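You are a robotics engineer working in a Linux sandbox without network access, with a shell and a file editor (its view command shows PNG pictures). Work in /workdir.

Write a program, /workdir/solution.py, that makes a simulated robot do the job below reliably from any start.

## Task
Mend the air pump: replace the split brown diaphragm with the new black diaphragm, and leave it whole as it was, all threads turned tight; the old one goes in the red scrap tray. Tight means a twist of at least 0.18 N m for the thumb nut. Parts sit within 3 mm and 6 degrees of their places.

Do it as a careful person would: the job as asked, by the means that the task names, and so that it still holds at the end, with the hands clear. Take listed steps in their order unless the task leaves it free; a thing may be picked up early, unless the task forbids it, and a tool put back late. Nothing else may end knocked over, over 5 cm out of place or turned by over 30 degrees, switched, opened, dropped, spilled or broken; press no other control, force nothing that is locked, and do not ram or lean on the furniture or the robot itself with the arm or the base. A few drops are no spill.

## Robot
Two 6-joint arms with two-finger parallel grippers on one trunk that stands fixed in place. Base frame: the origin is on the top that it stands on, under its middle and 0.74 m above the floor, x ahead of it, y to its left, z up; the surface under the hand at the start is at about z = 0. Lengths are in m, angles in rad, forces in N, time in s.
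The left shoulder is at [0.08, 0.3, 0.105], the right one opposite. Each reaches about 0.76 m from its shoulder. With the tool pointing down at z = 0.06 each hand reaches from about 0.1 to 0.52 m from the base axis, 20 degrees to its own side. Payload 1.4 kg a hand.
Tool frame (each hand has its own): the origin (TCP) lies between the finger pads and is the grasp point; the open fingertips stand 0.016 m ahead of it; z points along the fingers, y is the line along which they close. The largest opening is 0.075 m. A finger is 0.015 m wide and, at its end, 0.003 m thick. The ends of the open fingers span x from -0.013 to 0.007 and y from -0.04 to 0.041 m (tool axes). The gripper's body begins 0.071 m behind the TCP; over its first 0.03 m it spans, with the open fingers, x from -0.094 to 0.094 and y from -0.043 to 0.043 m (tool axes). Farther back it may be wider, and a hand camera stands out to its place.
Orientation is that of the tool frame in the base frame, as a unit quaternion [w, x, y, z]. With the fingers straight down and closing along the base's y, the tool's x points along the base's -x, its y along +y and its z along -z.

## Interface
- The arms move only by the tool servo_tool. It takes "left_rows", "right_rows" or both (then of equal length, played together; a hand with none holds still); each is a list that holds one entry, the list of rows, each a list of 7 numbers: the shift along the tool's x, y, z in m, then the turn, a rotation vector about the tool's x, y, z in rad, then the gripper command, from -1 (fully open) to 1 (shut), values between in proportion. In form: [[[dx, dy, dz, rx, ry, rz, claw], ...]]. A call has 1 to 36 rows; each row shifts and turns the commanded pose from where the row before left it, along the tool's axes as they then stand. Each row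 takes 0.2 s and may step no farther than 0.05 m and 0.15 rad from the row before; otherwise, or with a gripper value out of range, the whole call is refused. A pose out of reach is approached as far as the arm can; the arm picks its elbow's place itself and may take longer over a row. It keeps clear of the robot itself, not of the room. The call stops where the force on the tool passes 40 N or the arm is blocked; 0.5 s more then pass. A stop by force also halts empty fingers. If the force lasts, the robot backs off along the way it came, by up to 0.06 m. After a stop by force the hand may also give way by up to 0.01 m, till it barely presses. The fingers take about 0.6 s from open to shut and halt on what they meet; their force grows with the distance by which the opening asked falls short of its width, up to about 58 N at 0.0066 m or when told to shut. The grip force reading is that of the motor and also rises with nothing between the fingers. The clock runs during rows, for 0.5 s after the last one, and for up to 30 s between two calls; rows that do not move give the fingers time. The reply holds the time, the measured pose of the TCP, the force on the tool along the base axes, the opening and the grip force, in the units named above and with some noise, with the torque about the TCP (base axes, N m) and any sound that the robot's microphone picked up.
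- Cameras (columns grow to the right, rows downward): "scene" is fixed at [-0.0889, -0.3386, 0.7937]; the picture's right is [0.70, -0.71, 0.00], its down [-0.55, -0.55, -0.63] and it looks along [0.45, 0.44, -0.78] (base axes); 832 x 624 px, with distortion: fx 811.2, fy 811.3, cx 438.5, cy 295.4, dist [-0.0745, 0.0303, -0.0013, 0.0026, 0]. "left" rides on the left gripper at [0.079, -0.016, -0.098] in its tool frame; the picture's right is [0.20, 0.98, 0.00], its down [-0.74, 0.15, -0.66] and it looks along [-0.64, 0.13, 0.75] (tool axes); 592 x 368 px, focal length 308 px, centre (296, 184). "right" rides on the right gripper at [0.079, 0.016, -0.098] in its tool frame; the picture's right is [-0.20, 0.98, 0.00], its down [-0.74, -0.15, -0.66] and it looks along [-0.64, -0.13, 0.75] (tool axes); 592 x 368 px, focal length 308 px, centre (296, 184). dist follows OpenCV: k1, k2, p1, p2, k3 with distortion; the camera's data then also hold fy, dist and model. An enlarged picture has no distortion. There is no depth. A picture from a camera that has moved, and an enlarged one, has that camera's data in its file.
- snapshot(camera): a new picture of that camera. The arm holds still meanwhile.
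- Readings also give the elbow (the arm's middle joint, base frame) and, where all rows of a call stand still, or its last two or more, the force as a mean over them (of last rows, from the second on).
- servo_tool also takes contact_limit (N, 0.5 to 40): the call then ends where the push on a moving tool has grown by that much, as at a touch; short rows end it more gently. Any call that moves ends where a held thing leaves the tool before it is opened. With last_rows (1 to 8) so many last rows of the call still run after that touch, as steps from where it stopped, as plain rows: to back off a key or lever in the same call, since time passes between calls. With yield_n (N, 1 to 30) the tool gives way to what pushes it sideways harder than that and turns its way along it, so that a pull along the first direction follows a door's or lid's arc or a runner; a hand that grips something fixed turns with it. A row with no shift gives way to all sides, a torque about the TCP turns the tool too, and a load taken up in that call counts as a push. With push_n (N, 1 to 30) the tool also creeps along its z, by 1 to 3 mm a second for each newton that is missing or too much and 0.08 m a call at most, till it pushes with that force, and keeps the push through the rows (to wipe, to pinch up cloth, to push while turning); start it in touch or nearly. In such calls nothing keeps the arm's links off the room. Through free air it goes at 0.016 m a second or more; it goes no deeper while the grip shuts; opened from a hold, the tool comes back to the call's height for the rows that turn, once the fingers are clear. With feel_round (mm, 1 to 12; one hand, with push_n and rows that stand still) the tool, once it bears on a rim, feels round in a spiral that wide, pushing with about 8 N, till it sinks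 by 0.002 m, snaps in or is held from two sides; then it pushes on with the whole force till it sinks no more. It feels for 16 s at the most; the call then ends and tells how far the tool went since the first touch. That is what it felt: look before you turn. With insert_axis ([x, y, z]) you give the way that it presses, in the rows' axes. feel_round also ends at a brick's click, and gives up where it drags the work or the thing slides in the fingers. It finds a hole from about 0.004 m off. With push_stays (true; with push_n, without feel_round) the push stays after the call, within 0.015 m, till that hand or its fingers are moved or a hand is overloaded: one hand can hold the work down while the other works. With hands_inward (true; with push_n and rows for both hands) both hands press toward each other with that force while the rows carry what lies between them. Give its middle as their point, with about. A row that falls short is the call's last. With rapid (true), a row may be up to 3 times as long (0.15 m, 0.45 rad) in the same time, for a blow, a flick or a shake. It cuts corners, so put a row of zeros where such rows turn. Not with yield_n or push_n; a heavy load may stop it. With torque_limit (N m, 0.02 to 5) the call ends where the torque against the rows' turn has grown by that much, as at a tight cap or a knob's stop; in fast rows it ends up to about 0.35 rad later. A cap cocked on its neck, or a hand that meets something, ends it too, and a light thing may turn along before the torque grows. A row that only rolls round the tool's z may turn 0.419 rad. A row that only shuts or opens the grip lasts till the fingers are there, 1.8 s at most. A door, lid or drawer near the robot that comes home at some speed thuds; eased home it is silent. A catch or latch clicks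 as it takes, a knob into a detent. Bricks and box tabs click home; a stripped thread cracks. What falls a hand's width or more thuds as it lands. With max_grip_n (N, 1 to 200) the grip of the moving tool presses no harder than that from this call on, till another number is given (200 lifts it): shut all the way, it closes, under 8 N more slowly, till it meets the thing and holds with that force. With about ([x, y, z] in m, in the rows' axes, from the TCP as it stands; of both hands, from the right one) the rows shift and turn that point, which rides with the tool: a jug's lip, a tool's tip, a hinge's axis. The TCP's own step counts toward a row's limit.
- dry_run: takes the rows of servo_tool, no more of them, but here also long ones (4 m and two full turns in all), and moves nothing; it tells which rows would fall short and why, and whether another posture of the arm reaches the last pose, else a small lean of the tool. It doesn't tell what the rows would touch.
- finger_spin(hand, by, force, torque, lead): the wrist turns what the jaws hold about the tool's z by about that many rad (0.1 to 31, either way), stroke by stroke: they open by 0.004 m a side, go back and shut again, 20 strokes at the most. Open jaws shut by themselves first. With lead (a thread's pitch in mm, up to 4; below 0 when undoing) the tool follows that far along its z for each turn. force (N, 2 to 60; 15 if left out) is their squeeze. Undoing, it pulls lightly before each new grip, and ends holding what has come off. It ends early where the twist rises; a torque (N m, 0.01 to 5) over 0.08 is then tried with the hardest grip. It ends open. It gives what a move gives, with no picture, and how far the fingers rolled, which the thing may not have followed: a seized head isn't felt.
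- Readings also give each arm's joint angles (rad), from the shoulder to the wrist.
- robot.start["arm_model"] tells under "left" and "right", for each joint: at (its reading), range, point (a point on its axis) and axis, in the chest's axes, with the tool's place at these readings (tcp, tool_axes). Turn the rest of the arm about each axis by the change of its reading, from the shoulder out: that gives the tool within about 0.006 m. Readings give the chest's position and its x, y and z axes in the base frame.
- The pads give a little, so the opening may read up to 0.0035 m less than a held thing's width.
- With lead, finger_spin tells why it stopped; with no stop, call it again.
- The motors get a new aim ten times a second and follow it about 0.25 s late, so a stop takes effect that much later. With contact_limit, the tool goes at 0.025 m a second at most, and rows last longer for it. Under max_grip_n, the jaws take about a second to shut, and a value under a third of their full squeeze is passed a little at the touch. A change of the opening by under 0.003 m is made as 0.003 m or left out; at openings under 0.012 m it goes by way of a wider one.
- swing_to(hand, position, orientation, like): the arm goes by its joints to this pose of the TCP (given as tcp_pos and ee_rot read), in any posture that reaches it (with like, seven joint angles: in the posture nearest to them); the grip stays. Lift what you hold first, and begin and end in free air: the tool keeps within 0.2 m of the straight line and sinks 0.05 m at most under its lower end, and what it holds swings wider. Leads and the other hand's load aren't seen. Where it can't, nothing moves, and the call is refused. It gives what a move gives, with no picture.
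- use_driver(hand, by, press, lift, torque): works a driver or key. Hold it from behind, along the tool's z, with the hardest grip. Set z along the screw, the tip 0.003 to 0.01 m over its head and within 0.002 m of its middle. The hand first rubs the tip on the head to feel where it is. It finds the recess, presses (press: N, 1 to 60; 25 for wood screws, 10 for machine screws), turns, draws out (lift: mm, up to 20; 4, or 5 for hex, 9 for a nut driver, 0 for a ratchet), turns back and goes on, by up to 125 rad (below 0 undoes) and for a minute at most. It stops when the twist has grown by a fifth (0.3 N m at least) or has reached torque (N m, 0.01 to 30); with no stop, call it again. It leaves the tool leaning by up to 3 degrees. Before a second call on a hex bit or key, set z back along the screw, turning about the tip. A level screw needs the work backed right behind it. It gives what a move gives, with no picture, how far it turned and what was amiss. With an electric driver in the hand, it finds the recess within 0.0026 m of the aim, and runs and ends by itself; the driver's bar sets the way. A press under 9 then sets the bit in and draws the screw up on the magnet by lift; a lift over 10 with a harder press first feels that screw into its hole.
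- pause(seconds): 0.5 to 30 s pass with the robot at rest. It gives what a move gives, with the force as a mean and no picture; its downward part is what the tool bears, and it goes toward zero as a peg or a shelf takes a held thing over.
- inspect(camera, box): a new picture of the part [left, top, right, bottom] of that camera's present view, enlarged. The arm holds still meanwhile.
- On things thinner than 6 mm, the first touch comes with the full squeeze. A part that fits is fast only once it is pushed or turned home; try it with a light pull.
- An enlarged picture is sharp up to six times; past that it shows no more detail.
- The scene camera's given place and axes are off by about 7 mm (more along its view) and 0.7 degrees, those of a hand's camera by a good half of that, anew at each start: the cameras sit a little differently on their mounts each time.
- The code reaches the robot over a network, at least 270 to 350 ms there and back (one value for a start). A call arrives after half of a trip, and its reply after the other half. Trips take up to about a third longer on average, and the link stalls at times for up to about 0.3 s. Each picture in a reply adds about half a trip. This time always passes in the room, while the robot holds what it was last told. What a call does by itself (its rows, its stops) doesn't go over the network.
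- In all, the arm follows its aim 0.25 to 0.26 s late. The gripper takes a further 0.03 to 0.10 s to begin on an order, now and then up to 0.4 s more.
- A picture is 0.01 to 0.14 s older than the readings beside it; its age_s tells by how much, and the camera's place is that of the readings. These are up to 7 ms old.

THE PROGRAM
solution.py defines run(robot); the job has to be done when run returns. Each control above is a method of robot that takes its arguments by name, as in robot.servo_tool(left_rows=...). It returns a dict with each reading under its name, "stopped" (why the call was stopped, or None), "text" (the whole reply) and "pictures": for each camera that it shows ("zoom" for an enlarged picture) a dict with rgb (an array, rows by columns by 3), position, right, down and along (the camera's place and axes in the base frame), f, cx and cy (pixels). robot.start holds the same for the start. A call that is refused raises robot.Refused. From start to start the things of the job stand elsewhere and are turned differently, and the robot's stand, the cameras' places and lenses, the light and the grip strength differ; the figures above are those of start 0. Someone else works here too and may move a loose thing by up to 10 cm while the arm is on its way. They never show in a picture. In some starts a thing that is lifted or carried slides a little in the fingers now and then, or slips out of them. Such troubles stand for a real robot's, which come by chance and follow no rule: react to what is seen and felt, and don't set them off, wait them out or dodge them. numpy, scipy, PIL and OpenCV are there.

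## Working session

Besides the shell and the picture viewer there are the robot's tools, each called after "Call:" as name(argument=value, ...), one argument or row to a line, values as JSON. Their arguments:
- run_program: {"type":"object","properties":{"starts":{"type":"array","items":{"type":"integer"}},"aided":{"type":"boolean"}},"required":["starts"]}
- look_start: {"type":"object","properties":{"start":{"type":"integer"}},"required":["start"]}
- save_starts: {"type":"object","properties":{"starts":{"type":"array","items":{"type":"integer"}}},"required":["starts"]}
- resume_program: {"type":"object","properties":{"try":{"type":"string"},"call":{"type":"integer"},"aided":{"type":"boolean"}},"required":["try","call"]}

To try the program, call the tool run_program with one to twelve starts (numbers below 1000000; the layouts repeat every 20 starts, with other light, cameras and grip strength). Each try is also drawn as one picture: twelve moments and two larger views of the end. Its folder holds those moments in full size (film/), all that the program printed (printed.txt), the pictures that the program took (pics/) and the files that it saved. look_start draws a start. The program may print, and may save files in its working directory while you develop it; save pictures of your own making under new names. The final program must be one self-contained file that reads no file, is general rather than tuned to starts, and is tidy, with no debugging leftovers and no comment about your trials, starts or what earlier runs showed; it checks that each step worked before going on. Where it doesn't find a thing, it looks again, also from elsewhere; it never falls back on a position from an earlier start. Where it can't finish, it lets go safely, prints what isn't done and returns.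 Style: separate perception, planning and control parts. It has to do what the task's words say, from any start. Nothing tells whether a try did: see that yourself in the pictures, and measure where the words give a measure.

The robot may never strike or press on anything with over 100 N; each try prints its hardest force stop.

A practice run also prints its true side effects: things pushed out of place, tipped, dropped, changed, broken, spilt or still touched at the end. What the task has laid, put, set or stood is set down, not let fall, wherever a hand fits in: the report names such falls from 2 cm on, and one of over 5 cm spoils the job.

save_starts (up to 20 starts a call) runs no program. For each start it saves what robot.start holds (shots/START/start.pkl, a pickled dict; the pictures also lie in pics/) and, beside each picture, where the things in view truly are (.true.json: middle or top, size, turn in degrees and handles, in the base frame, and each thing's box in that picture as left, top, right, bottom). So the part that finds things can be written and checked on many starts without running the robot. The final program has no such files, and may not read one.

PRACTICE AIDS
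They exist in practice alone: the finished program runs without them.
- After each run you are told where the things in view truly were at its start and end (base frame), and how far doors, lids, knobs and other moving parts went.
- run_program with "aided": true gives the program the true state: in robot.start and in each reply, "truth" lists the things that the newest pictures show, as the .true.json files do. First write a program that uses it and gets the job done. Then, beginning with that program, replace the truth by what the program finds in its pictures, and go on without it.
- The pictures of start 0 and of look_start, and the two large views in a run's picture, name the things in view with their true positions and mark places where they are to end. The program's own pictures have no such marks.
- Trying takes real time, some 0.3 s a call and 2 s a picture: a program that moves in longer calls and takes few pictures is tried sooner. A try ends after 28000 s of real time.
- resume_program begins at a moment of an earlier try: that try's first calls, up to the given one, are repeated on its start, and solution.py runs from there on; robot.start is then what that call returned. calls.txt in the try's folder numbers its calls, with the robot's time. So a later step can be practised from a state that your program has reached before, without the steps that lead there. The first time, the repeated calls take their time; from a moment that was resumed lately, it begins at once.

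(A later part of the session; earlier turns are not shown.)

```bash
cd /workdir; cat src/00_head.py src/10_view.py src/20_shapes.py
```

```text
"""Mend the air pump: swap its split diaphragm for the new one and close it up again.

The grid printed on the project board serves as a calibration plate. Every picture is registered
to it, which tells where a hand truly is, and the parts are found by fitting their edges.
"""
from copy import copy
from functools import cache, cached_property
from itertools import product

import cv2
import numpy as np
from numpy.linalg import inv, norm
from scipy.spatial import ConvexHull
from scipy.spatial.transform import Rotation

MM = 0.001
DEG = np.pi / 180
UP = np.array([0.0, 0.0, 1.0])
ZERO = np.zeros(3)


class Trouble(Exception):
    """A step cannot be finished."""


# ======================================================================================
# Geometry: poses are 4 x 4 matrices
# ======================================================================================

def rot(vector):
    return cv2.Rodrigues(np.asarray(vector, float))[0]


def rotvec(R):
    return Rotation.from_matrix(R).as_rotvec()


def frame(R=np.eye(3), p=(0, 0, 0)):
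    T = np.eye(4)
    T[:3, :3], T[:3, 3] = R, p
    return T


def flat(x=0.0, y=0.0, z=0.0, yaw=0.0):
    return frame(rot([0, 0, yaw]), (x, y, z))


def apply(T, points):
    return np.asarray(points) @ T[:3, :3].T + T[:3, 3]


def raised(T, dz):
    return flat(z=dz) @ T


def nudged(T, twist):
    """T shifted and turned about its own origin, along the axes of the frame it is given in."""
    return frame(rot(twist[3:]) @ T[:3, :3], T[:3, 3] + twist[:3])


def difference(A, B):
    """The twist that nudges A onto B."""
    return np.r_[B[:3, 3] - A[:3, 3], rotvec(B[:3, :3] @ A[:3, :3].T)]


def about(point, turn):
    """The motion that turns by a rotation vector about a point."""
    R = rot(turn)
    return frame(R, point - R @ point)


def unit(v):
    return np.asarray(v, float) / max(norm(v), 1e-12)


def wrap(angle):
    return (angle + np.pi) % (2 * np.pi) - np.pi


def angle_about(axis, a, b):
    return np.arctan2(axis @ np.cross(a, b), a @ b - (axis @ a) * (axis @ b))


def yaw_of(T):
    return np.arctan2(T[1, 0], T[0, 0])


def tilt_of(T):
    return np.arccos(np.clip(T[2, 2], -1, 1))


def pointing_down(position, heading, lean=0.0):
    """A tool pose with the fingers down, leaning toward the heading, along which the hand's camera looks."""
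    return frame(rot([0, 0, heading]) @ rot([0, -lean, 0]) @ np.diag([-1.0, 1.0, -1.0]), position)


# ======================================================================================
# Perception: pictures, and the board's grid as a calibration plate
# ======================================================================================

BOARD_TOP = 9 * MM
BOARD_HALF = np.array([300, 145]) * MM
GRID_PITCH = 40 * MM
GRID_PHASE = np.array([0, 5]) * MM


def sample(image, uv):
    """Bilinear samples at pixel positions of any shape."""
    count = uv[..., 0].size
    table = np.zeros((-(-max(count, 1) // 512) * 512, 2), np.float32)
    table[:count] = uv.reshape(-1, 2)
    values = cv2.remap(image, table.reshape(-1, 512, 2), None, cv2.INTER_LINEAR, borderMode=cv2.BORDER_REPLICATE)
    return values.reshape((len(table),) + image.shape[2:])[:count].reshape(uv.shape[:-1] + image.shape[2:])


def derivative(image, du, dv):
    return cv2.Sobel(image, cv2.CV_32F, du, dv, ksize=3) / (8 if du + dv == 1 else 4)


class View:
    """An undistorted picture with its camera's pose, as given and as best known."""

    def __init__(self, picture):
        self.f = float(picture["f"])
        self.centre = np.array([picture["cx"], picture["cy"]], float) - 0.5
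        self.rgb = np.ascontiguousarray(picture["rgb"])
        self.size = np.array(self.rgb.shape[1::-1])
        if picture.get("dist") is not None:
            lens, ideal = (np.array([[self.f, 0, self.centre[0]], [0, fy, self.centre[1]], [0, 0, 1]])
                           for fy in (picture["fy"], self.f))
            self.rgb = cv2.undistort(self.rgb, lens, np.array(picture["dist"], float), None, ideal)
        u, _, vt = np.linalg.svd(np.array([picture["right"], picture["down"], picture["along"]], float).T)
        self.given = frame(u @ vt, picture["position"])
        self.pose = self.given.copy()
        self.covered = np.zeros(self.rgb.shape[:2], np.uint8)
        self.registered = False

    @property
    def eye(self):
        return self.pose[:3, 3]

    def project(self, points):
        local = apply(inv(self.pose), points)
        return local[..., :2] / np.maximum(local[..., 2:], 1e-3) * self.f + self.centre

    def rays(self, uv):
        uv = np.asarray(uv, float)
        return np.concatenate([(uv - self.centre) / self.f, np.ones(uv.shape[:-1] + (1,))], -1)

    def on_plane(self, uv, z, pose=None):
        pose = self.pose if pose is None else pose
        rays = self.rays(uv) @ pose[:3, :3].T
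        return pose[:3, 3] + rays * (z - pose[2, 3]) / np.minimum(rays[..., 2:], -1e-3)

    def shows(self, uv, margin=3):
        inside = (uv > margin).all(-1) & (uv < self.size - 1 - margin).all(-1)
        return inside & (sample(self.covered, uv) == 0)

    @cached_property
    def gradients(self):
        colour = cv2.GaussianBlur(self.rgb.astype(np.float32), (0, 0), 0.9) + 14
        features = np.dstack([np.sqrt(colour.mean(2)) / 7, 1.5 * np.log(colour[..., 0] / colour[..., 1]),
                              1.5 * np.log(colour[..., 2] / colour[..., 1])])
        return derivative(features, 1, 0), derivative(features, 0, 1)


def line_filter(angle, width=1.1, length=3.5):
    """Answers to a thin dark line whose normal has this angle."""
    v, u = np.mgrid[-8:9, -8:9]
    across, along = (u * np.cos(angle) + v * np.sin(angle)) / width, (v * np.cos(angle) - u * np.sin(angle)) / length
    bell = np.exp(-(across ** 2 + along ** 2) / 2)
    kernel = bell * (across ** 2 - (bell * across ** 2).sum() / bell.sum())
    return (kernel / norm(kernel)).astype(np.float32)


def thin_lines(view):
    """Points on thin dark lines over grey ground that stand out from the grain, and the lines' normals."""
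    rgb = view.rgb.astype(np.float32)
    grey, angles = rgb.mean(2), np.arange(12) * np.pi / 12
    answers = np.array([cv2.filter2D(grey, -1, line_filter(angle)) for angle in angles])
    strength = answers.max(0)
    crosswise = np.take_along_axis(answers, (answers.argmax(0)[None] + 6) % 12, 0)[0]
    grain = cv2.medianBlur(np.clip(np.abs(crosswise) * 20, 0, 255).astype(np.uint8), 25) / 20 + 0.25
    rows, columns = np.nonzero((strength > 4.5 * grain) & (strength > 3 * np.abs(crosswise)) & (view.covered == 0))
    angle = np.angle(np.exp(2j * angles) @ np.maximum(answers[:, rows, columns], 0) ** 2) / 2
    points, normals = np.c_[columns, rows].astype(float), np.c_[np.cos(angle), np.sin(angle)]
    left, middle, right = (sample(strength, points + k * normals) for k in (-1, 0, 1))
    keep = (middle >= left) & (middle > right)
    offsets = 0.5 * (left - right)[keep] / (left - 2 * middle + right)[keep]
    points, normals = points[keep] + offsets[:, None] * normals[keep], normals[keep]

    along = np.arange(-4, 5, 2)[:, None, None] * normals[:, ::-1] * [-1, 1]
    before, middle, after = (sample(grey, points + along + 3 * k * normals).mean(0) for k in (-1, 0, 1))
    depth = np.minimum(before, after) - middle
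    colour = sample(cv2.GaussianBlur(rgb, (0, 0), 2), points)
    keep = ((depth > 0.25 * np.abs(before - after)) & (depth < 0.3 * middle) & view.shows(points, 5)
            & (np.ptp(colour, axis=1) < 0.33 * (colour.max(1) + 5)) & (middle > 30))
    return points[keep], normals[keep]


class GridFit:
    """Finds a camera's pose in the board's frame from the grid lines in its picture."""

    def __init__(self, view, guess, doubt):
        self.view, self.guess, self.doubt, self.prior = view, guess, doubt, inv(doubt)
        points, normals = thin_lines(view)
        ground = view.on_plane(points, BOARD_TOP, guess)
        keep = (np.abs(ground[:, :2]) < BOARD_HALF + 0.01 + 3 * np.sqrt(doubt[0, 0])).all(1)
        keep &= norm(ground - guess[:3, 3], axis=1) < max(0.5, 2 * guess[2, 3])
        self.rays, self.normals, self.index = view.rays(points[keep]), normals[keep], np.arange(keep.sum())

    def slants(self, R, family=None):
        """How far each point's direction is from that of the grid lines of the nearer family, and that family."""
        directions = [R[k, :2] - self.rays[:, :2] * R[k, 2] for k in (1, 0)]
        slants = np.array([(d * self.normals).sum(1) / norm(d, axis=1) for d in directions]).T
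        family = np.abs(slants).argmin(1) if family is None else family
        return slants[self.index, family], family

    def slopes(self, R, family):
        rays = self.rays @ R.T
        return rays[self.index, family] / -np.minimum(rays[:, 2], -1e-3)

    def orientation(self):
        """The camera's turn from the lines' directions alone."""
        R = self.guess[:3, :3]
        for scale in (0.2, 0.15, 0.1, 0.07, 0.05, 0.04):
            error, family = self.slants(R)
            J = np.array([self.slants(rot(1e-4 * axis) @ R, family)[0] - error for axis in np.eye(3)]).T / 1e-4
            weighted = J.T / (1 + (error / scale) ** 2) ** 2
            R = rot(-np.linalg.solve(weighted @ J + 0.5 * np.eye(3), weighted @ error)) @ R
        return R

    def placed(self, R, pivot):
        """The camera, so turned about the pivot, shifted to agree with the lines' spacing and phase."""
        near = apply(self.guess, pivot) - R @ pivot
        slant, family = self.slants(R)
        slopes = self.slopes(R, family)
        heights = near[2] - BOARD_TOP + np.linspace(-3, 3, 31) * min(np.sqrt(self.doubt[2, 2]), 8 * MM)
        waves = np.array([np.exp(2j * np.pi * heights[:, None] * slopes[(family == k) & (np.abs(slant) < 0.15)]
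                                 / GRID_PITCH).sum(1) for k in (0, 1)])
        best = np.abs(waves).sum(0).argmax()
        xy = GRID_PHASE - np.angle(waves[:, best]) / (2 * np.pi) * GRID_PITCH
        return frame(R, np.r_[xy + GRID_PITCH * np.round((near[:2] - xy) / GRID_PITCH), heights[best] + BOARD_TOP])

    def misses(self, T, family, lines):
        planes = np.zeros((len(lines), 3))
        planes[self.index, family], planes[:, 2] = T[2, 3] - BOARD_TOP, lines - T[:2, 3][family]
        planes = planes @ T[:3, :3]
        return (planes * self.rays).sum(1) / norm(planes[:, :2], axis=1) * self.view.f

    def refine(self, T):
        """A score, the pose, the information that the lines hold on it, and how many points of each family fit."""
        for scale in (8, 6, 4, 3, 2, 1.5, 1, 0.7, 0.5):
            slant, family = self.slants(T[:3, :3])
            place = T[:2, 3][family] + self.slopes(T[:3, :3], family) * (T[2, 3] - BOARD_TOP)
            lines = GRID_PHASE[family] + GRID_PITCH * np.round((place - GRID_PHASE[family]) / GRID_PITCH)
            error = self.misses(T, family, lines)
            J = np.array([self.misses(nudged(T, 1e-5 * step), family, lines) - error for step in np.eye(6)]).T / 1e-5
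            weights = 1 / (1 + (error / scale) ** 2 + (slant / 0.12) ** 4) ** 2
            weighted = J.T * weights / (4 * max(scale, 1) ** 2)
            off, information = difference(T, self.guess), weighted @ J
            T = nudged(T, np.linalg.solve(information + self.prior, self.prior @ off - weighted @ error))
        counts = np.bincount(family[(np.abs(error) < 0.8) & (np.abs(slant) < 0.15)], minlength=2)
        return weights.sum() - off @ self.prior @ off, T, information, counts


def register(view, board, doubt, pivot):
    """Sets the view's pose from the grid and returns its covariance, or None if the grid is not made out.

    `doubt` is the covariance of the view's present pose, and `pivot` the point that is best known in it.
    """
    spin = np.kron(np.eye(2), board[:3, :3])
    grid = GridFit(view, inv(board) @ view.pose, spin.T @ doubt @ spin)
    if len(grid.index) < 80:
        return None
    starts = grid.guess, grid.placed(grid.guess[:3, :3], pivot), grid.placed(grid.orientation(), pivot)
    _, T, information, counts = max((grid.refine(start) for start in starts), key=lambda result: result[0])
    off = difference(grid.guess, T)
    if counts.min() < 40 or counts.sum() < 0.4 * len(grid.index) or off @ grid.prior @ off > 60:
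        return None
    view.pose, view.registered = board @ T, True
    return spin @ inv(information + 0.01 * grid.prior) @ spin.T


# ======================================================================================
# Perception: fitting the edges of known shapes to pictures
# ======================================================================================

def points_along(a, b, step):
    count = max(2, int(norm(np.subtract(b, a)) / step))
    shares = (np.arange(count)[:, None] + 0.5) / count
    return a + shares * np.subtract(b, a), np.tile(unit(np.subtract(b, a)), (count, 1))


class Wire:
    """Straight edges that hide nothing."""
    normals = None

    def __init__(self, segments):
        self.segments = np.array(segments, float)

    def edges(self, eye, step):
        return [points_along(a, b, step) for a, b in self.segments]


class Box(Wire):
    """Corners in millimetres."""

    def __init__(self, low, high):
        low, high = np.array(low) * MM, np.array(high) * MM
        corners = [np.where(pick, high, low) for pick in np.ndindex(2, 2, 2)]
        super().__init__([(a, b) for a in corners for b in corners if (b > a).sum() == 1 and (b >= a).all()])
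        self.normals, self.offsets = np.r_[np.eye(3), -np.eye(3)], np.r_[high, -low]


class Cylinder:
    """Upright, on the x axis, in millimetres; without a top it is just a circle, as the rim of a hole is."""

    def __init__(self, x, radius, bottom, top=None):
        self.middle, self.radius = np.array([x * MM, 0, 0]), radius * MM
        self.heights, self.normals = [z * MM for z in (bottom, top) if z is not None], None
        if top is not None:
            sides = self.spokes(np.arange(20) * np.pi / 10)
            self.normals = np.r_[sides, [UP, -UP]]
            self.offsets = np.r_[sides @ self.middle + 0.985 * self.radius, top * MM, -bottom * MM]

    @staticmethod
    def spokes(angles):
        return np.c_[np.cos(angles), np.sin(angles), np.zeros(len(angles))]

    def edges(self, eye, step):
        spokes = self.spokes(np.linspace(0, 2 * np.pi, max(12, int(2 * np.pi * self.radius / step)), endpoint=False))
        edges = [(self.middle + self.radius * spokes + UP * z, np.cross(UP, spokes)) for z in self.heights]
        x, y, _ = eye - self.middle
        if len(self.heights) == 2 and np.hypot(x, y) > 1.2 * self.radius:
            for spoke in self.spokes(np.arctan2(y, x) + np.array([-1, 1]) * np.arccos(self.radius / np.hypot(x, y))):
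                edges.append(points_along(*(self.middle + self.radius * spoke + UP * z for z in self.heights), step))
        return edges


def hidden(points, eye, shapes):
    """Which points lie behind or inside the shapes."""
    result = np.zeros(len(points), bool)
    for shape in shapes:
        if shape.normals is not None:
            slopes = (eye - points) @ shape.normals.T + 1e-12
            crossings = (shape.offsets - 0.1 * MM - points @ shape.normals.T) / slopes
            enter, leave = np.where(slopes < 0, crossings, 0).max(1), np.where(slopes > 0, crossings, 1).min(1)
            result |= np.maximum(enter, 0) < np.minimum(leave, 1)
    return result


def visible(view, points, others):
    shown = view.shows(view.project(points)) & (apply(inv(view.pose), points)[:, 2] > 0.01)
    for shapes, pose in others:
        shown &= ~hidden(apply(inv(pose), points), apply(inv(pose), view.eye), shapes)
    return shown


def outline(view, shapes, pose, others=()):
    """The edge points that should show: in the shape's frame, as pixels, and the edges' normals there."""
    eye = apply(inv(pose), view.eye)
    edges = [edge for shape in shapes for edge in shape.edges(eye, max(4 * norm(eye) / view.f, 0.5 * MM))]
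    points, directions = (np.vstack(column) for column in zip(*edges))
    keep = visible(view, apply(pose, points), others) & ~hidden(points, eye, shapes)
    points, directions = points[keep], directions[keep]
    uv = view.project(apply(pose, points))
    along = view.project(apply(pose, points + 1e-4 * directions)) - uv
    along /= norm(along, axis=1, keepdims=True) + 1e-12
    return points, uv, along[:, ::-1] * [-1, 1]


def nearest_edges(view, uv, normals, reach):
    """For each point, the offset along its normal to an edge in the picture, and how clear that edge is."""
    offsets = np.arange(-np.ceil(2.5 * reach), np.ceil(2.5 * reach) + 0.1, 0.5)
    du, dv = (sample(gradient, uv[:, None] + normals[:, None] * offsets[:, None]) for gradient in view.gradients)
    nu, nv = normals[:, 0, None, None], normals[:, 1, None, None]
    across, along = norm(du * nu + dv * nv, axis=-1), norm(du * nv - dv * nu, axis=-1)
    middle = across[:, 1:-1]
    peaks = (middle >= across[:, :-2]) & (middle > across[:, 2:]) & (middle > 2 * along[:, 1:-1])
    clarity = peaks * middle ** 2 / (middle ** 2 + 0.025 ** 2)
    best, index = (clarity * np.exp(-0.5 * (offsets[1:-1] / reach) ** 2)).argmax(1), np.arange(len(uv))
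    left, centre, right = (across[index, best + k] for k in range(3))
    shift = np.clip(0.25 * (left - right) / np.minimum(left - 2 * centre + right, -1e-9), -0.5, 0.5)
    return offsets[best + 1] + shift, clarity[index, best]


def moved(pose, twist):
    return pose @ frame(rot(twist[3:]), twist[:3])


class Fit:
    """The pose at which the shapes' edges best match the views.

    `spread` tells how far the pose may lie from the guess, along and about the shapes' own axes. `support` is
    the share of the edge points that were found, and `sigma` the uncertainty that is left.
    """

    def __init__(self, views, shapes, guess, spread, others=(), start=None, reaches=(6, 4, 3, 2, 1.5, 1, 1)):
        self.pose = (guess if start is None else start).copy()
        prior = np.diag(np.maximum(spread, 1e-6) ** -2.0)
        for reach in reaches:
            off = inv(guess) @ self.pose
            information, pull = prior.copy(), -prior @ np.r_[off[:3, 3], rotvec(off[:3, :3])]
            self.found = self.count = 0
            for view in views:
                points, uv, normals = outline(view, shapes(view) if callable(shapes) else shapes, self.pose, others)
                offsets, clarity = nearest_edges(view, uv, normals, reach)
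                J = np.array([((view.project(apply(moved(self.pose, 1e-5 * step), points)) - uv) * normals).sum(1)
                              for step in np.eye(6)]).T / 1e-5
                weighted = J.T * clarity / (1 + (offsets / reach) ** 2) ** 2 / 4
                information += weighted @ J
                pull += weighted @ offsets
                self.found += clarity[np.abs(offsets) < 1.2].sum()
                self.count += len(points)
            self.pose = moved(self.pose, np.linalg.solve(information, pull))
        self.support = self.found / max(self.count, 1)
        self.sigma = np.sqrt(np.diag(inv(information)))
```

```bash
cd /workdir; cat src/25_fingers.py src/30_parts.py src/40_kin.py src/42_clear.py
```

```text
# ======================================================================================
# Perception: the hand's own fingers
# ======================================================================================

# A finger's outline in the tool's frame, with y counted outward from its pad.
FINGER = np.array([(-66, 3.2, -50), (-4.5, -0.5, 16), (5.2, 0, 16), (5.4, 2.8, 16), (6, 7.5, -12), (6, 24.4, -52),
                   (7, 25, -65), (6, 0, -65), (-80, 3, -65), (-80, 25, -65)]) * MM
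FINGER_FACES = [(8, 1, 2, 7), (2, 3, 4, 5, 6, 7), (6, 7, 8, 9)]
FINGER_EDGES = [(0, 1), (2, 3), (3, 4), (4, 5)]
FINGERTIP = 16 * MM


def fingers(gap):
    return [(FINGER + [0, gap / 2, 0]) * [1, side, 1] for side in (-1, 1)]


def finger_mask(view, tool, gap, margin):
    """The pixels that the gripper covers."""
    mask = np.zeros(view.rgb.shape[:2], np.uint8)
    faces = [finger[list(face)] for finger in fingers(gap) for face in FINGER_FACES]
    faces.append(np.array([(12, -60, -66), (12, 60, -66), (-60, 60, -75), (-60, -60, -75)]) * MM)
    for face in faces:
        cv2.fillPoly(mask, [np.round(view.project(apply(tool, face))).astype(np.int32)], 1)
    return cv2.dilate(mask, cv2.getStructuringElement(cv2.MORPH_ELLIPSE, (2 * margin + 1,) * 2))


def fit_mount(views, given):
    """The camera's true pose in the tool's frame, from the empty fingers' outlines, and how well they fit."""
    def shapes(view):
        return [Wire([finger[list(edge)] for finger in fingers(view.gap) for edge in FINGER_EDGES])]

    views = [copy(view) for view in views]
    for view in views:
        view.pose, view.covered = given, np.zeros_like(view.covered)
    starts = [flat(x * MM, y * MM, z * MM) for x in (-5, 0, 5) for y in (-4, 0, 4) for z in (-6, 0, 6)]
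    spread = [5 * MM] * 3 + [0.006] * 3
    start = max((Fit(views[:1], shapes, np.eye(4), spread, start=start, reaches=(5, 3, 2, 1)) for start in starts),
                key=lambda fit: fit.support).pose
    fit = Fit(views, shapes, np.eye(4), spread, start=start)
    return inv(fit.pose) @ given, fit.support


# ======================================================================================
# Perception: the parts, in millimetres, each with its origin under its middle
# ======================================================================================

STUDS = [Cylinder(x, 3, 22, 66) for x in (-66, 66)] + [Cylinder(x, 2, 67) for x in (-66, 66)]
CHASSIS = [Box((-77.5, -27.7, 0), (77.5, 27.7, 21)), Cylinder(-44, 6, 22, 38), Cylinder(-44, 2.7, 38, 48),
           Box((22, -19, 22), (52, 19, 30))] + STUDS
BOSS = [Cylinder(-12, 10.5, 22, 29.5), Cylinder(-12, 9.1, 31)]
DIAPHRAGM = [Cylinder(0, 13.9, 0, 12), Cylinder(0, 2.5, 12, 25), Cylinder(0, 1.5, 26)]
LEVER = [Box((-50, -9, 0), (30, 9, 8)), Box((30, -9, 0), (50, 9, 9)), Cylinder(-41, 3.3, 8), Cylinder(-9, 3.3, 8)]
COVER = [Box((-77.7, -27.9, 0), (77.7, 27.9, 35.6)), Cylinder(-66, 3.7, 36), Cylinder(66, 3.7, 36)]
NUT = [Cylinder(0, 7.5, 0, 5), Cylinder(0, 12.4, 5, 16), Cylinder(0, 3.1, 16)]

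# ======================================================================================
# Planning: the arm's kinematics and how far its true pose lies from its readings
# ======================================================================================

class Kinematics:
    """A yaw joint, three parallel pitch joints, and a wrist whose last two axes meet."""
    MARGINS = np.array([0.05, 0.05, 0.10, 0.10, 0.10, 0.06])
    STIFFNESS = np.array([80.0, 80, 80, 10, 10, 10])

    def __init__(self, model, chest):
        self.used = [i for i, axis in enumerate(model["axis"]) if any(axis)]
        self.at = np.array(model["at"])[self.used]
        self.axes = np.array([unit(model["axis"][i]) for i in self.used]) @ chest[:3, :3].T
        self.points = apply(chest, np.array(model["point"])[self.used])
        self.low, self.high = np.array(model["range"])[self.used].T
        u, _, vt = np.linalg.svd(np.array(model["tool_axes"]).T)
        self.tool = chest @ frame(u @ vt, model["tcp"])
        a, p = self.axes, self.points
        self.wrist = p[5] + a[5] * ((p[4] - p[5]) @ a[5])
        self.wrist_in_tool = apply(inv(self.tool), self.wrist)
        self.base = p[0]

    def chain(self, q):
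        """Joint axes, points on them and the tool's pose."""
        T, axes, points = np.eye(4), [], []
        for axis, point, angle in zip(self.axes, self.points, q - self.at):
            axes.append(T[:3, :3] @ axis)
            points.append(apply(T, point))
            T = T @ about(point, axis * angle)
        return np.array(axes), np.array(points), T @ self.tool

    def forward(self, q):
        return self.chain(q)[2]

    def inverse(self, T):
        """Joint angles with the elbow up, and the least room that a joint has left (below 0: out of reach)."""
        a, p = self.axes, self.points
        normal, d = a[1], np.zeros(6)
        d[0] = angle_about(a[0], self.wrist - p[0], apply(T, self.wrist_in_tool) - p[0])
        T = about(p[0], -a[0] * d[0]) @ T
        turn = T[:3, :3] @ self.tool[:3, :3].T
        roll_axis = turn @ a[5]
        d[4] = ((np.arcsin(np.clip(roll_axis @ normal, -1, 1)) - np.arcsin(a[5] @ normal))
                * np.sign(np.cross(a[4], a[5]) @ normal))
        pitch = angle_about(normal, rot(a[4] * d[4]) @ a[5], roll_axis)
        d[5] = rotvec(rot(-a[4] * d[4]) @ rot(-normal * pitch) @ turn) @ a[5]
        reach = apply(T, self.wrist_in_tool) + rot(normal * pitch) @ (p[3] - self.wrist) - p[1]
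        upper, fore = p[2] - p[1], p[3] - p[2]
        cosine = (reach @ reach - upper @ upper - fore @ fore) / (2 * norm(upper) * norm(fore))
        bent = angle_about(normal, upper, fore)
        d[2] = np.sign(bent) * np.arccos(np.clip(cosine, -1, 1)) - bent
        d[1] = angle_about(normal, upper + rot(normal * d[2]) @ fore, reach)
        d[3] = pitch - d[1] - d[2]
        q = self.at + d
        q[5] = wrap(q[5])
        room = (np.minimum(q - self.low, self.high - q) - self.MARGINS).min()
        return q, min(room, 3 * (0.97 - cosine))

    def loaded(self, T, force, torque, point):
        """The aim at which the soft joints, with the tool held at T, exert a force at a point and a torque."""
        q = self.inverse(T)[0]
        axes, points, _ = self.chain(q)
        return self.forward(q + (np.cross(axes, apply(T, point) - points) @ force + axes @ torque) / self.STIFFNESS)


class PoseError:
    """Learns, from looks at the grid, the twist between the tool's read pose and its true one.

    A Kalman filter over joint offsets, joint sag and small offsets at the base and at the tool;
    what the last look leaves unexplained is applied near the pose where it was taken.
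    """
    MEAN = np.r_[0, -0.007, 0.01, 0.015, 0, 0, -0.02, -0.035, -0.05, np.zeros(12)]
    SPREAD = np.r_[[0.025] * 6, [0.02] * 3, [0.007] * 2, 0.003, [0.007] * 2, 0.02, [0.001] * 3, [0.006] * 3]
    SCATTER = np.r_[[0.6 * MM] * 3, [0.003] * 3]

    def __init__(self, kinematics):
        self.kinematics = kinematics
        self.state, self.covariance = self.MEAN.copy(), np.diag(self.SPREAD ** 2)
        self.last = None

    def terms(self, read):
        axes, points, _ = self.kinematics.chain(self.kinematics.inverse(read)[0])
        tcp, R, zero = read[:3, 3], read[:3, :3], np.zeros((3, 3))
        joints = np.r_[np.cross(axes, tcp - points).T, axes.T]
        levers = np.cross(axes, apply(read, [-0.044, 0, -0.1]) - points)[:, 2]
        base = np.block([[np.eye(3), np.cross(np.eye(3), tcp - [0.3, 0, 0]).T], [zero, np.eye(3)]])
        return np.c_[joints, (joints * levers)[:, 1:4], base, np.block([[R, zero], [zero, R]])]

    def twist(self, read):
        twist = self.terms(read) @ self.state
        if self.last is not None:
            apart = difference(self.last[0], read)
            twist += self.last[1] * np.exp(-(norm(apart[:3]) / 0.12) ** 2 - (norm(apart[3:]) / 0.9) ** 2)
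        return twist

    def true(self, read):
        return nudged(read, self.twist(read))

    def read(self, true):
        read = true
        for _ in range(2):
            read = nudged(true, -self.twist(read))
        return read

    def doubt(self, read):
        A = self.terms(read)
        return A @ self.covariance @ A.T + np.diag(self.SCATTER ** 2)

    def learn(self, read, true, covariance):
        A, twist = self.terms(read), difference(read, true)
        gain = self.covariance @ A.T @ inv(self.doubt(read) + covariance)
        self.state = self.state + gain @ (twist - A @ self.state)
        self.covariance = self.covariance - gain @ A @ self.covariance
        self.last = read, twist - A @ self.state



# ======================================================================================
# Planning: keeping clear
# ======================================================================================

class Hull(Wire):
    """The solid between two rectangles (x0, x1, y0, y1, z), in millimetres."""

    def __init__(self, *rectangles):
        near, far = (np.array([(x0, y0, z), (x1, y0, z), (x1, y1, z), (x0, y1, z)]) * MM
                     for x0, x1, y0, y1, z in rectangles)
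        super().__init__([*zip(near, far), *zip(near, np.roll(near, 1, 0)), *zip(far, np.roll(far, 1, 0))])
        planes = np.unique(ConvexHull(np.r_[near, far]).equations.round(9), axis=0)
        self.normals, self.offsets = planes[:, :3], -planes[:, 3]


class Solid:
    """Convex shapes with points on their edges, and the margin that each point is to keep."""

    def __init__(self, shapes, margin=lambda points: np.zeros(len(points))):
        self.shapes = [shape for shape in shapes if shape.normals is not None]
        self.points = np.vstack([points for shape in self.shapes for points, _ in shape.edges(np.ones(3), 6 * MM)])
        self.margin = margin
        self.margins = margin(self.points)
        self.radius = norm(self.points, axis=1).max()

    def distances(self, points):
        return np.min([(points @ shape.normals.T - shape.offsets).max(1) for shape in self.shapes], axis=0)


@cache
def gripper(gap_mm, side):
    """The hand as a solid; its margin grows away from the fingertips."""
    shapes, half, camera = [], gap_mm / 2, -16 if side == "left" else 16
    for sign in (-1, 1):
        tip, knee, root = ((back, front, sign * half, sign * (half + thickness), z) for back, front, thickness, z in
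                           ((-4.5, 5.5, 3, 16), (-29, 6, 7.5, -12), (-88, 7, 26, -71)))
        shapes += [Hull(tip, knee), Hull(knee, root)]
    width = max(43, half + 26)
    shapes += [Box((-94, -width, -101), (8, width, -71)), Box((8, camera - 15, -118), (96, camera + 15, -84)),
               Box((-82, -38, -215), (-6, 38, -101))]
    return Solid(shapes, lambda points: 0.07 * norm(points - UP * FINGERTIP, axis=1))


def clearance(a, pose_a, b, pose_b):
    """The room between two solids beyond their margins."""
    if norm(pose_a[:3, 3] - pose_b[:3, 3]) > a.radius + b.radius + 0.03:
        return 0.03
    in_b, in_a = apply(inv(pose_b) @ pose_a, a.points), apply(inv(pose_a) @ pose_b, b.points)
    return min((b.distances(in_b) - np.maximum(a.margins, b.margin(in_b))).min(),
               (a.distances(in_a) - np.maximum(b.margins, a.margin(in_a))).min())


def headroom(solid, pose, obstacles):
    """The least room between a solid and the board or any obstacle, given as (solid, pose)."""
    board = (apply(pose, solid.points)[:, 2] - BOARD_TOP - solid.margins).min()
    return min([board] + [clearance(solid, pose, *obstacle) for obstacle in obstacles])
```

```bash
cd /workdir; cat src/50_hand.py dev/80_dev.py; cat build.sh pr.sh
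```

```text
# ======================================================================================
# Control: one hand
# ======================================================================================

OPEN = 75 * MM
ROW_SHIFT, ROW_TURN = 0.045, 0.14


def between(A, B, shift=ROW_SHIFT, turn=ROW_TURN):
    """Poses on the straight way from A to B, without A."""
    twist = difference(A, B)
    count = max(1, int(np.ceil(max(norm(twist[:3]) / shift, norm(twist[3:]) / turn))))
    return [nudged(A, twist * (k + 1) / count) for k in range(count)]


class Hand:
    """Moves one hand by true poses, and looks with its camera."""

    def __init__(self, robot, side):
        self.robot, self.side, self.reply = robot, side, robot.start
        chest = frame(np.array(robot.start["chest axes"]).T, robot.start["chest position"])
        self.kinematics = Kinematics(robot.start["arm_model"][side], chest)
        self.error = PoseError(self.kinematics)
        self.aim = None
        self.claw = 1 - 2 * self.gap / OPEN if self.gap < 0.95 * OPEN else -1.0
        self.given_mount = inv(self.read) @ self.picture().given
        self.mount = self.given_mount.copy()

    def reading(self, name):
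        return np.array(self.reply[f"{self.side}_{name}"])

    @property
    def read(self):
        w, x, y, z = self.reading("ee_rot")
        return frame(Rotation.from_quat([x, y, z, w]).as_matrix(), self.reading("tcp_pos"))

    @property
    def pose(self):
        return self.error.true(self.read)

    @property
    def gap(self):
        return float(self.reading("finger_gap"))

    @property
    def force(self):
        return self.reading("ft_force")

    def joints(self, pose):
        return self.kinematics.inverse(self.error.read(pose))[0]

    def room(self, pose):
        return self.kinematics.inverse(self.error.read(pose))[1]

    def picture(self):
        view = View(self.robot.snapshot(camera=self.side)["pictures"][self.side])
        view.gap = self.gap
        return view

    def look(self, board, learn=True):
        """A picture whose pose is taken from the grid where that shows."""
        view = self.picture()
        read = view.given @ inv(self.given_mount)
        tool = self.error.true(read)
        view.pose = tool @ self.mount
        view.covered = finger_mask(view, tool, view.gap, 3)
        lever = np.eye(6)
        lever[:3, 3:] = np.cross(np.eye(3), view.eye - tool[:3, 3]).T
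        doubt = lever @ (self.error.doubt(read) + np.diag([1.5 * MM] * 3 + [0.008] * 3) ** 2) @ lever.T
        covariance = register(view, board, doubt, inv(self.mount)[:3, 3])
        if covariance is not None and learn:
            self.error.learn(read, view.pose @ inv(self.mount), inv(lever) @ covariance @ inv(lever).T)
        view.tool = view.pose @ inv(self.mount)
        return view

    def close_up(self, view, points):
        """An enlarged picture of what lies round these points, posed like the view just taken."""
        uv = view.project(points)
        half = np.clip((np.ptp(uv, axis=0) / view.size).max() / 2, 0.12, 0.5) * view.size
        middle = np.clip((uv.min(0) + uv.max(0)) / 2, half, view.size - half)
        box = [int(value) for value in np.r_[middle - half, middle + half]]
        zoom = View(self.robot.inspect(camera=self.side, box=box)["pictures"]["zoom"])
        zoom.pose = view.pose @ inv(view.given) @ zoom.given
        zoom.tool = zoom.pose @ inv(self.mount)
        zoom.covered = finger_mask(zoom, zoom.tool, view.gap, int(2 * zoom.f / view.f))
        return zoom

    def send(self, rows, **options):
        """Plays rows; returns why they were stopped, if they were."""
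        for first in range(0, len(rows), 36):
            part = [[float(value) for value in row] for row in rows[first:first + 36]]
            self.reply = self.robot.servo_tool(**{f"{self.side}_rows": [part]}, **options)
            if self.reply["stopped"]:
                return self.reply["stopped"]
        return None

    def rows(self, reads, start=None):
        """Rows through poses as they read."""
        rows, here = [], self.read if start is None else start
        for read in reads:
            for pose in between(here, read):
                step = inv(here) @ pose
                rows.append([*step[:3, 3], *rotvec(step[:3, :3]), self.claw])
                here = pose
        return rows

    def follow(self, poses, **options):
        return self.send(self.rows([self.error.read(pose) for pose in poses]), **options)

    def move(self, target, tolerance=None, step=0.02, **options):
        """Goes straight to a pose, and with a tolerance corrects what is left."""
        stopped = self.follow(between(self.pose, target, step, 0.12), **options)
        for _ in range(3 if tolerance else 0):
            off = difference(self.pose, target)
            if stopped or max(norm(off[:3]), 0.05 * norm(off[3:])) < tolerance:
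                break
            stopped = self.follow([target], **options)
        return stopped

    def travel(self, target, **options):
        """Goes to a pose with the wrist turning the way its joints allow."""
        start, goal = self.read, self.error.read(target)
        roll = self.kinematics.inverse(goal)[0] - self.kinematics.inverse(start)[0]
        turn = (roll * self.kinematics.axes[:, 2])[[0, 5]].sum()
        swing = turn + wrap(yaw_of(goal) - yaw_of(start) - turn)
        rest = rotvec(start[:3, :3].T @ rot([0, 0, -swing]) @ goal[:3, :3])
        count = int(max(norm(goal[:3, 3] - start[:3, 3]) / 0.035, (abs(swing) + norm(rest)) / 0.13)) + 1
        reads = [frame(rot([0, 0, swing * u]) @ start[:3, :3] @ rot(rest * u), start[:3, 3] * (1 - u) + goal[:3, 3] * u)
                 for u in np.arange(1, count + 1) / count]
        return self.send(self.rows(reads), **options)

    def exert(self, force=ZERO, torque=ZERO, point=ZERO, at=None, **options):
        """Loads the joints so that the tool, held where it is or at a read pose, exerts this force and torque."""
        aim = self.kinematics.loaded(self.read if at is None else at, force, torque, point)
        start, self.aim = self.read if self.aim is None else self.aim, aim
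        return self.send(self.rows(between(start, aim, 4 * MM, 0.03), start) + self.still(2), **options)

    def relax(self):
        self.exert()
        self.aim = None

    def still(self, count=1):
        return [[0, 0, 0, 0, 0, 0, self.claw]] * count

    def open(self, gap):
        self.claw = 1 - 2 * min(gap, OPEN) / OPEN
        self.send(self.still())

    def shut(self, force):
        self.claw = 1.0
        self.send(self.still(), max_grip_n=force)


# ---------------------------------------------------------------- dev only
import pickle, time
np.set_printoptions(precision=2, suppress=True, linewidth=200)
MOUNT4={"left":[.0784,-.0133,-.0931],"right":[.0808,.0189,-.0904]}
LOG=[]
def truth(r,name): return [t for t in r.get('truth',[]) if name in t['name']]
def tell(robot,names=('pump c','nut','diaph','arm','lever'),box=[330,220,520,360]):
    r=robot.inspect(camera='scene',box=box)
    for t in r.get('truth',[]):
        if any(n in t['name'] for n in names) or names==():
            print('    ',t['name'],t.get('centre'),t.get('yaw'),t.get('tilt'),t.get('size'),t.get('foot_top_z'),{k:v for k,v in t.items() if k not in('name','centre','yaw','tilt','size','box','foot_top_z')})
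    return r
def extra(r): return [l for l in r['text'].split('\n') if not l.startswith(('left_','right_','time','chest','left joints','right joints'))]
def ypr(T): return np.round(Rotation.from_matrix(T[:3,:3]@np.diag([-1.,1,-1])).as_euler('ZYX',degrees=True),1)
def show(h,tag=''):
    print(tag,h.reply['time'],np.round(h.pose[:3,3]*1e3,1),ypr(h.pose),'F',h.force,'M',h.reading('wrist_torque'),'gap',round(h.gap*1e3,1),h.reading('gripper_force'),h.reply['stopped'],extra(h.reply))
def dlook(h,B,tag='',learn=True):
    before=h.pose; v=h.look(B,learn)
    print('  look',tag,v.registered,np.round(v.tool[:3,3]*1e3,1),ypr(v.tool),'innov',difference(before,v.tool)*[1e3,1e3,1e3,57,57,57])
    keep(tag,h,v); return v
def keep(tag,h,v):
    LOG.append(dict(tag=tag,side=h.side,reply={k:x for k,x in h.reply.items() if k not in('pictures','arm_model')},rgb=v.rgb,f=v.f,centre=v.centre,given=v.given,pose=v.pose,registered=v.registered,mount=h.mount))
    pickle.dump(LOG,open('log.pkl','wb'))
def dzoom(h,v,box,tag=''):
    z=View(h.robot.inspect(camera=h.side,box=[int(b) for b in box])['pictures']['zoom']); z.pose=v.pose@inv(v.given)@z.given; keep(tag+'z',h,z); return z
def hand4(robot,side):
    h=Hand(robot,side); h.mount[:3,3]=MOUNT4[side]; return h
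B4=flat(0.309,0.085,0,-93*DEG); P4=flat(0.2806,0.0322,0.009,-105.2*DEG)
class Counting:
    def __init__(s,robot,n=0): s.__dict__.update(robot=robot,n=n,start=robot.start,Refused=robot.Refused)
    def __getattr__(s,k):
        f=getattr(s.robot,k)
        def g(*a,**kw):
            s.n+=1; return f(*a,**kw)
        return g
def save_hands(name,robot,*hands,**more):
    d={h.side:dict(state=h.error.state,cov=h.error.covariance,last=h.error.last,mount=h.mount,given=h.given_mount,claw=h.claw,reply={k:x for k,x in h.reply.items() if k!='pictures'}) for h in hands}
    d['more']=more; d['start']={k:x for k,x in robot.start.items() if k!='pictures'}; d['n']=robot.n
    pickle.dump(d,open(f'{name}.ck','wb')); print('CHECKPOINT',name,robot.n)
def load_hands(path,robot):
    d=pickle.load(open(path,'rb')); robot=Counting(robot,d['n']); robot.start=d['start']; out=[]
    for side in('left','right'):
        if side in d:
            e=d[side]; h=Hand.__new__(Hand); h.robot,h.side,h.reply=robot,side,e['reply']
            h.kinematics=Kinematics(d['start']['arm_model'][side],frame(np.array(d['start']["chest axes"]).T,d['start']["chest position"]))
            h.error=PoseError(h.kinematics); h.error.state,h.error.covariance,h.error.last=e['state'],e['cov'],e['last']
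            h.mount,h.given_mount,h.claw,h.aim=e['mount'],e['given'],e['claw'],None; out.append(h)
    return robot,out,d['more']
def azimuth(h,p): return np.arctan2(*(np.asarray(p)-h.kinematics.base)[1::-1])
def jmove(h,T,**o):
    k=h.kinematics; q0=k.inverse(h.read)[0]; q1=h.joints(T); n=int(np.abs(q1-q0).max()/.08)+2
    return h.send(h.rows([k.forward(q0+(q1-q0)*u) for u in np.arange(1,n+1)/n]),**o)
def zoomat(h,v,p,tag,w=148):
    k=np.clip(v.project(p),[w,w*.62],[592-w,368-w*.62]); return dzoom(h,v,[k[0]-w,k[1]-w*.62,k[0]+w,k[1]+w*.62],tag)
def pad(): print('.'+' '*2500+'.')
def chk(h,T,tol=.008):
    d=difference(h.pose,T)
    if norm(d[:3])>tol: show(h,'NOT THERE'); pad(); raise Trouble(str(d))
def go(h,T,**o): h.move(T,**o); chk(h,T)
def trav(h,T): h.travel(T); chk(h,T,.012)
SC=np.array([1e3,1e3,1e3,57.3,57.3,57.3])
def corners(T,half,z0,z1): return apply(T,np.array([(x*half[0],y*half[1],z) for x in(-1,1) for y in(-1,1) for z in(z0,z1)])*MM)
def best_fit(views,shapes,guess,spread,others=(),shifts=((0,0,0),)):
    start=max((Fit(views[:1],shapes,guess,spread,others,start=guess@flat(*np.array(d)*MM),reaches=(4,2,1.5,1)) for d in shifts),key=lambda f:f.support).pose
    return Fit(views,shapes,guess,spread,others,start=start,reaches=(4,3,2,1.5,1,1))
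def insert(h,B,P,pump,shapes,grasp,seat,entry,hover,half,top,tag,spin=0):
    """seat: part pose in pump frame; entry: height of first contact above seat"""
    def at(dz): return raised(P@seat,dz)@inv(grasp)
    G=at(entry+hover); go(h,raised(G,.003)); go(h,G,tolerance=.001)
    for k,dz in enumerate((hover,.006,.002)):
        if k: h.move(at(entry+dz),step=.003)
        v=dlook(h,B,f'{tag}{k}'); held=v.tool@grasp; vs=[v]
        if k==0: z=h.close_up(v,np.r_[corners(held,half,0,top),corners(raised(P@seat,entry),(8,8),-8,0)]); keep(tag+'z',h,z); vs.append(z)
        f=best_fit(vs,shapes,held,[2*MM,.7*MM,4*MM,.01,.1,spin] if k==0 else [.3*MM,.2*MM,.5*MM,.003,.01,spin/5],shifts=[(0,0,0),(0,0,-4),(-2,0,-2),(2,0,-2)] if k==0 else [(0,0,0)])
        print('   held',difference(np.eye(4),inv(held)@f.pose)*SC,round(f.support,2),f.sigma*SC); grasp=inv(v.tool)@f.pose
        p=Fit(vs,pump,P,[1.5*MM,1.5*MM,0,0,0,.01],[(shapes,f.pose)]); print('   pump',difference(np.eye(4),inv(P)@p.pose)*SC,round(p.support,2),p.count,p.sigma*SC)
        if k==0: P=p.pose
        print('   OFF',difference(np.eye(4),inv(P@seat)@f.pose)*SC)
    for i in range(3):
        off=difference(h.pose,at(entry+.001))
        if i and norm(off[:2])<.0005: break
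        h.move(at(entry+.001)); print('   pre',difference(np.eye(4),inv(P@seat)@h.pose@grasp)*SC)
    for dz in(-.002,-.004):
        h.move(at(entry+dz),step=.001); print('   in',difference(np.eye(4),inv(P@seat)@h.pose@grasp)*SC,h.force,extra(h.reply))
    return P,grasp
#!/bin/bash
# ./build.sh            -> final solution.py from src/
# ./build.sh dev/x.py.. -> src + dev extras
cd /workdir
if [ $# -eq 0 ]; then cat src/*.py > solution.py; else cat src/*.py dev/80_dev.py "$@" > solution.py; fi
python3 -c "import ast;ast.parse(open('solution.py').read())" && wc -l solution.py
#!/bin/bash
# pr.sh [run-prefix] : print cleaned output of the (latest) run
d=$(ls -d /workdir/runs/${1}* | tail -1); echo $d
cut -c1-${W:-230} $d/printed.txt | grep -v '^\.' | sed 's/\[0.156, 0.056, 0.067\]//; s/\[0.028, 0.028, 0.026\]//; s/{}//; s/None \[\]//; s/   */ /g'
```

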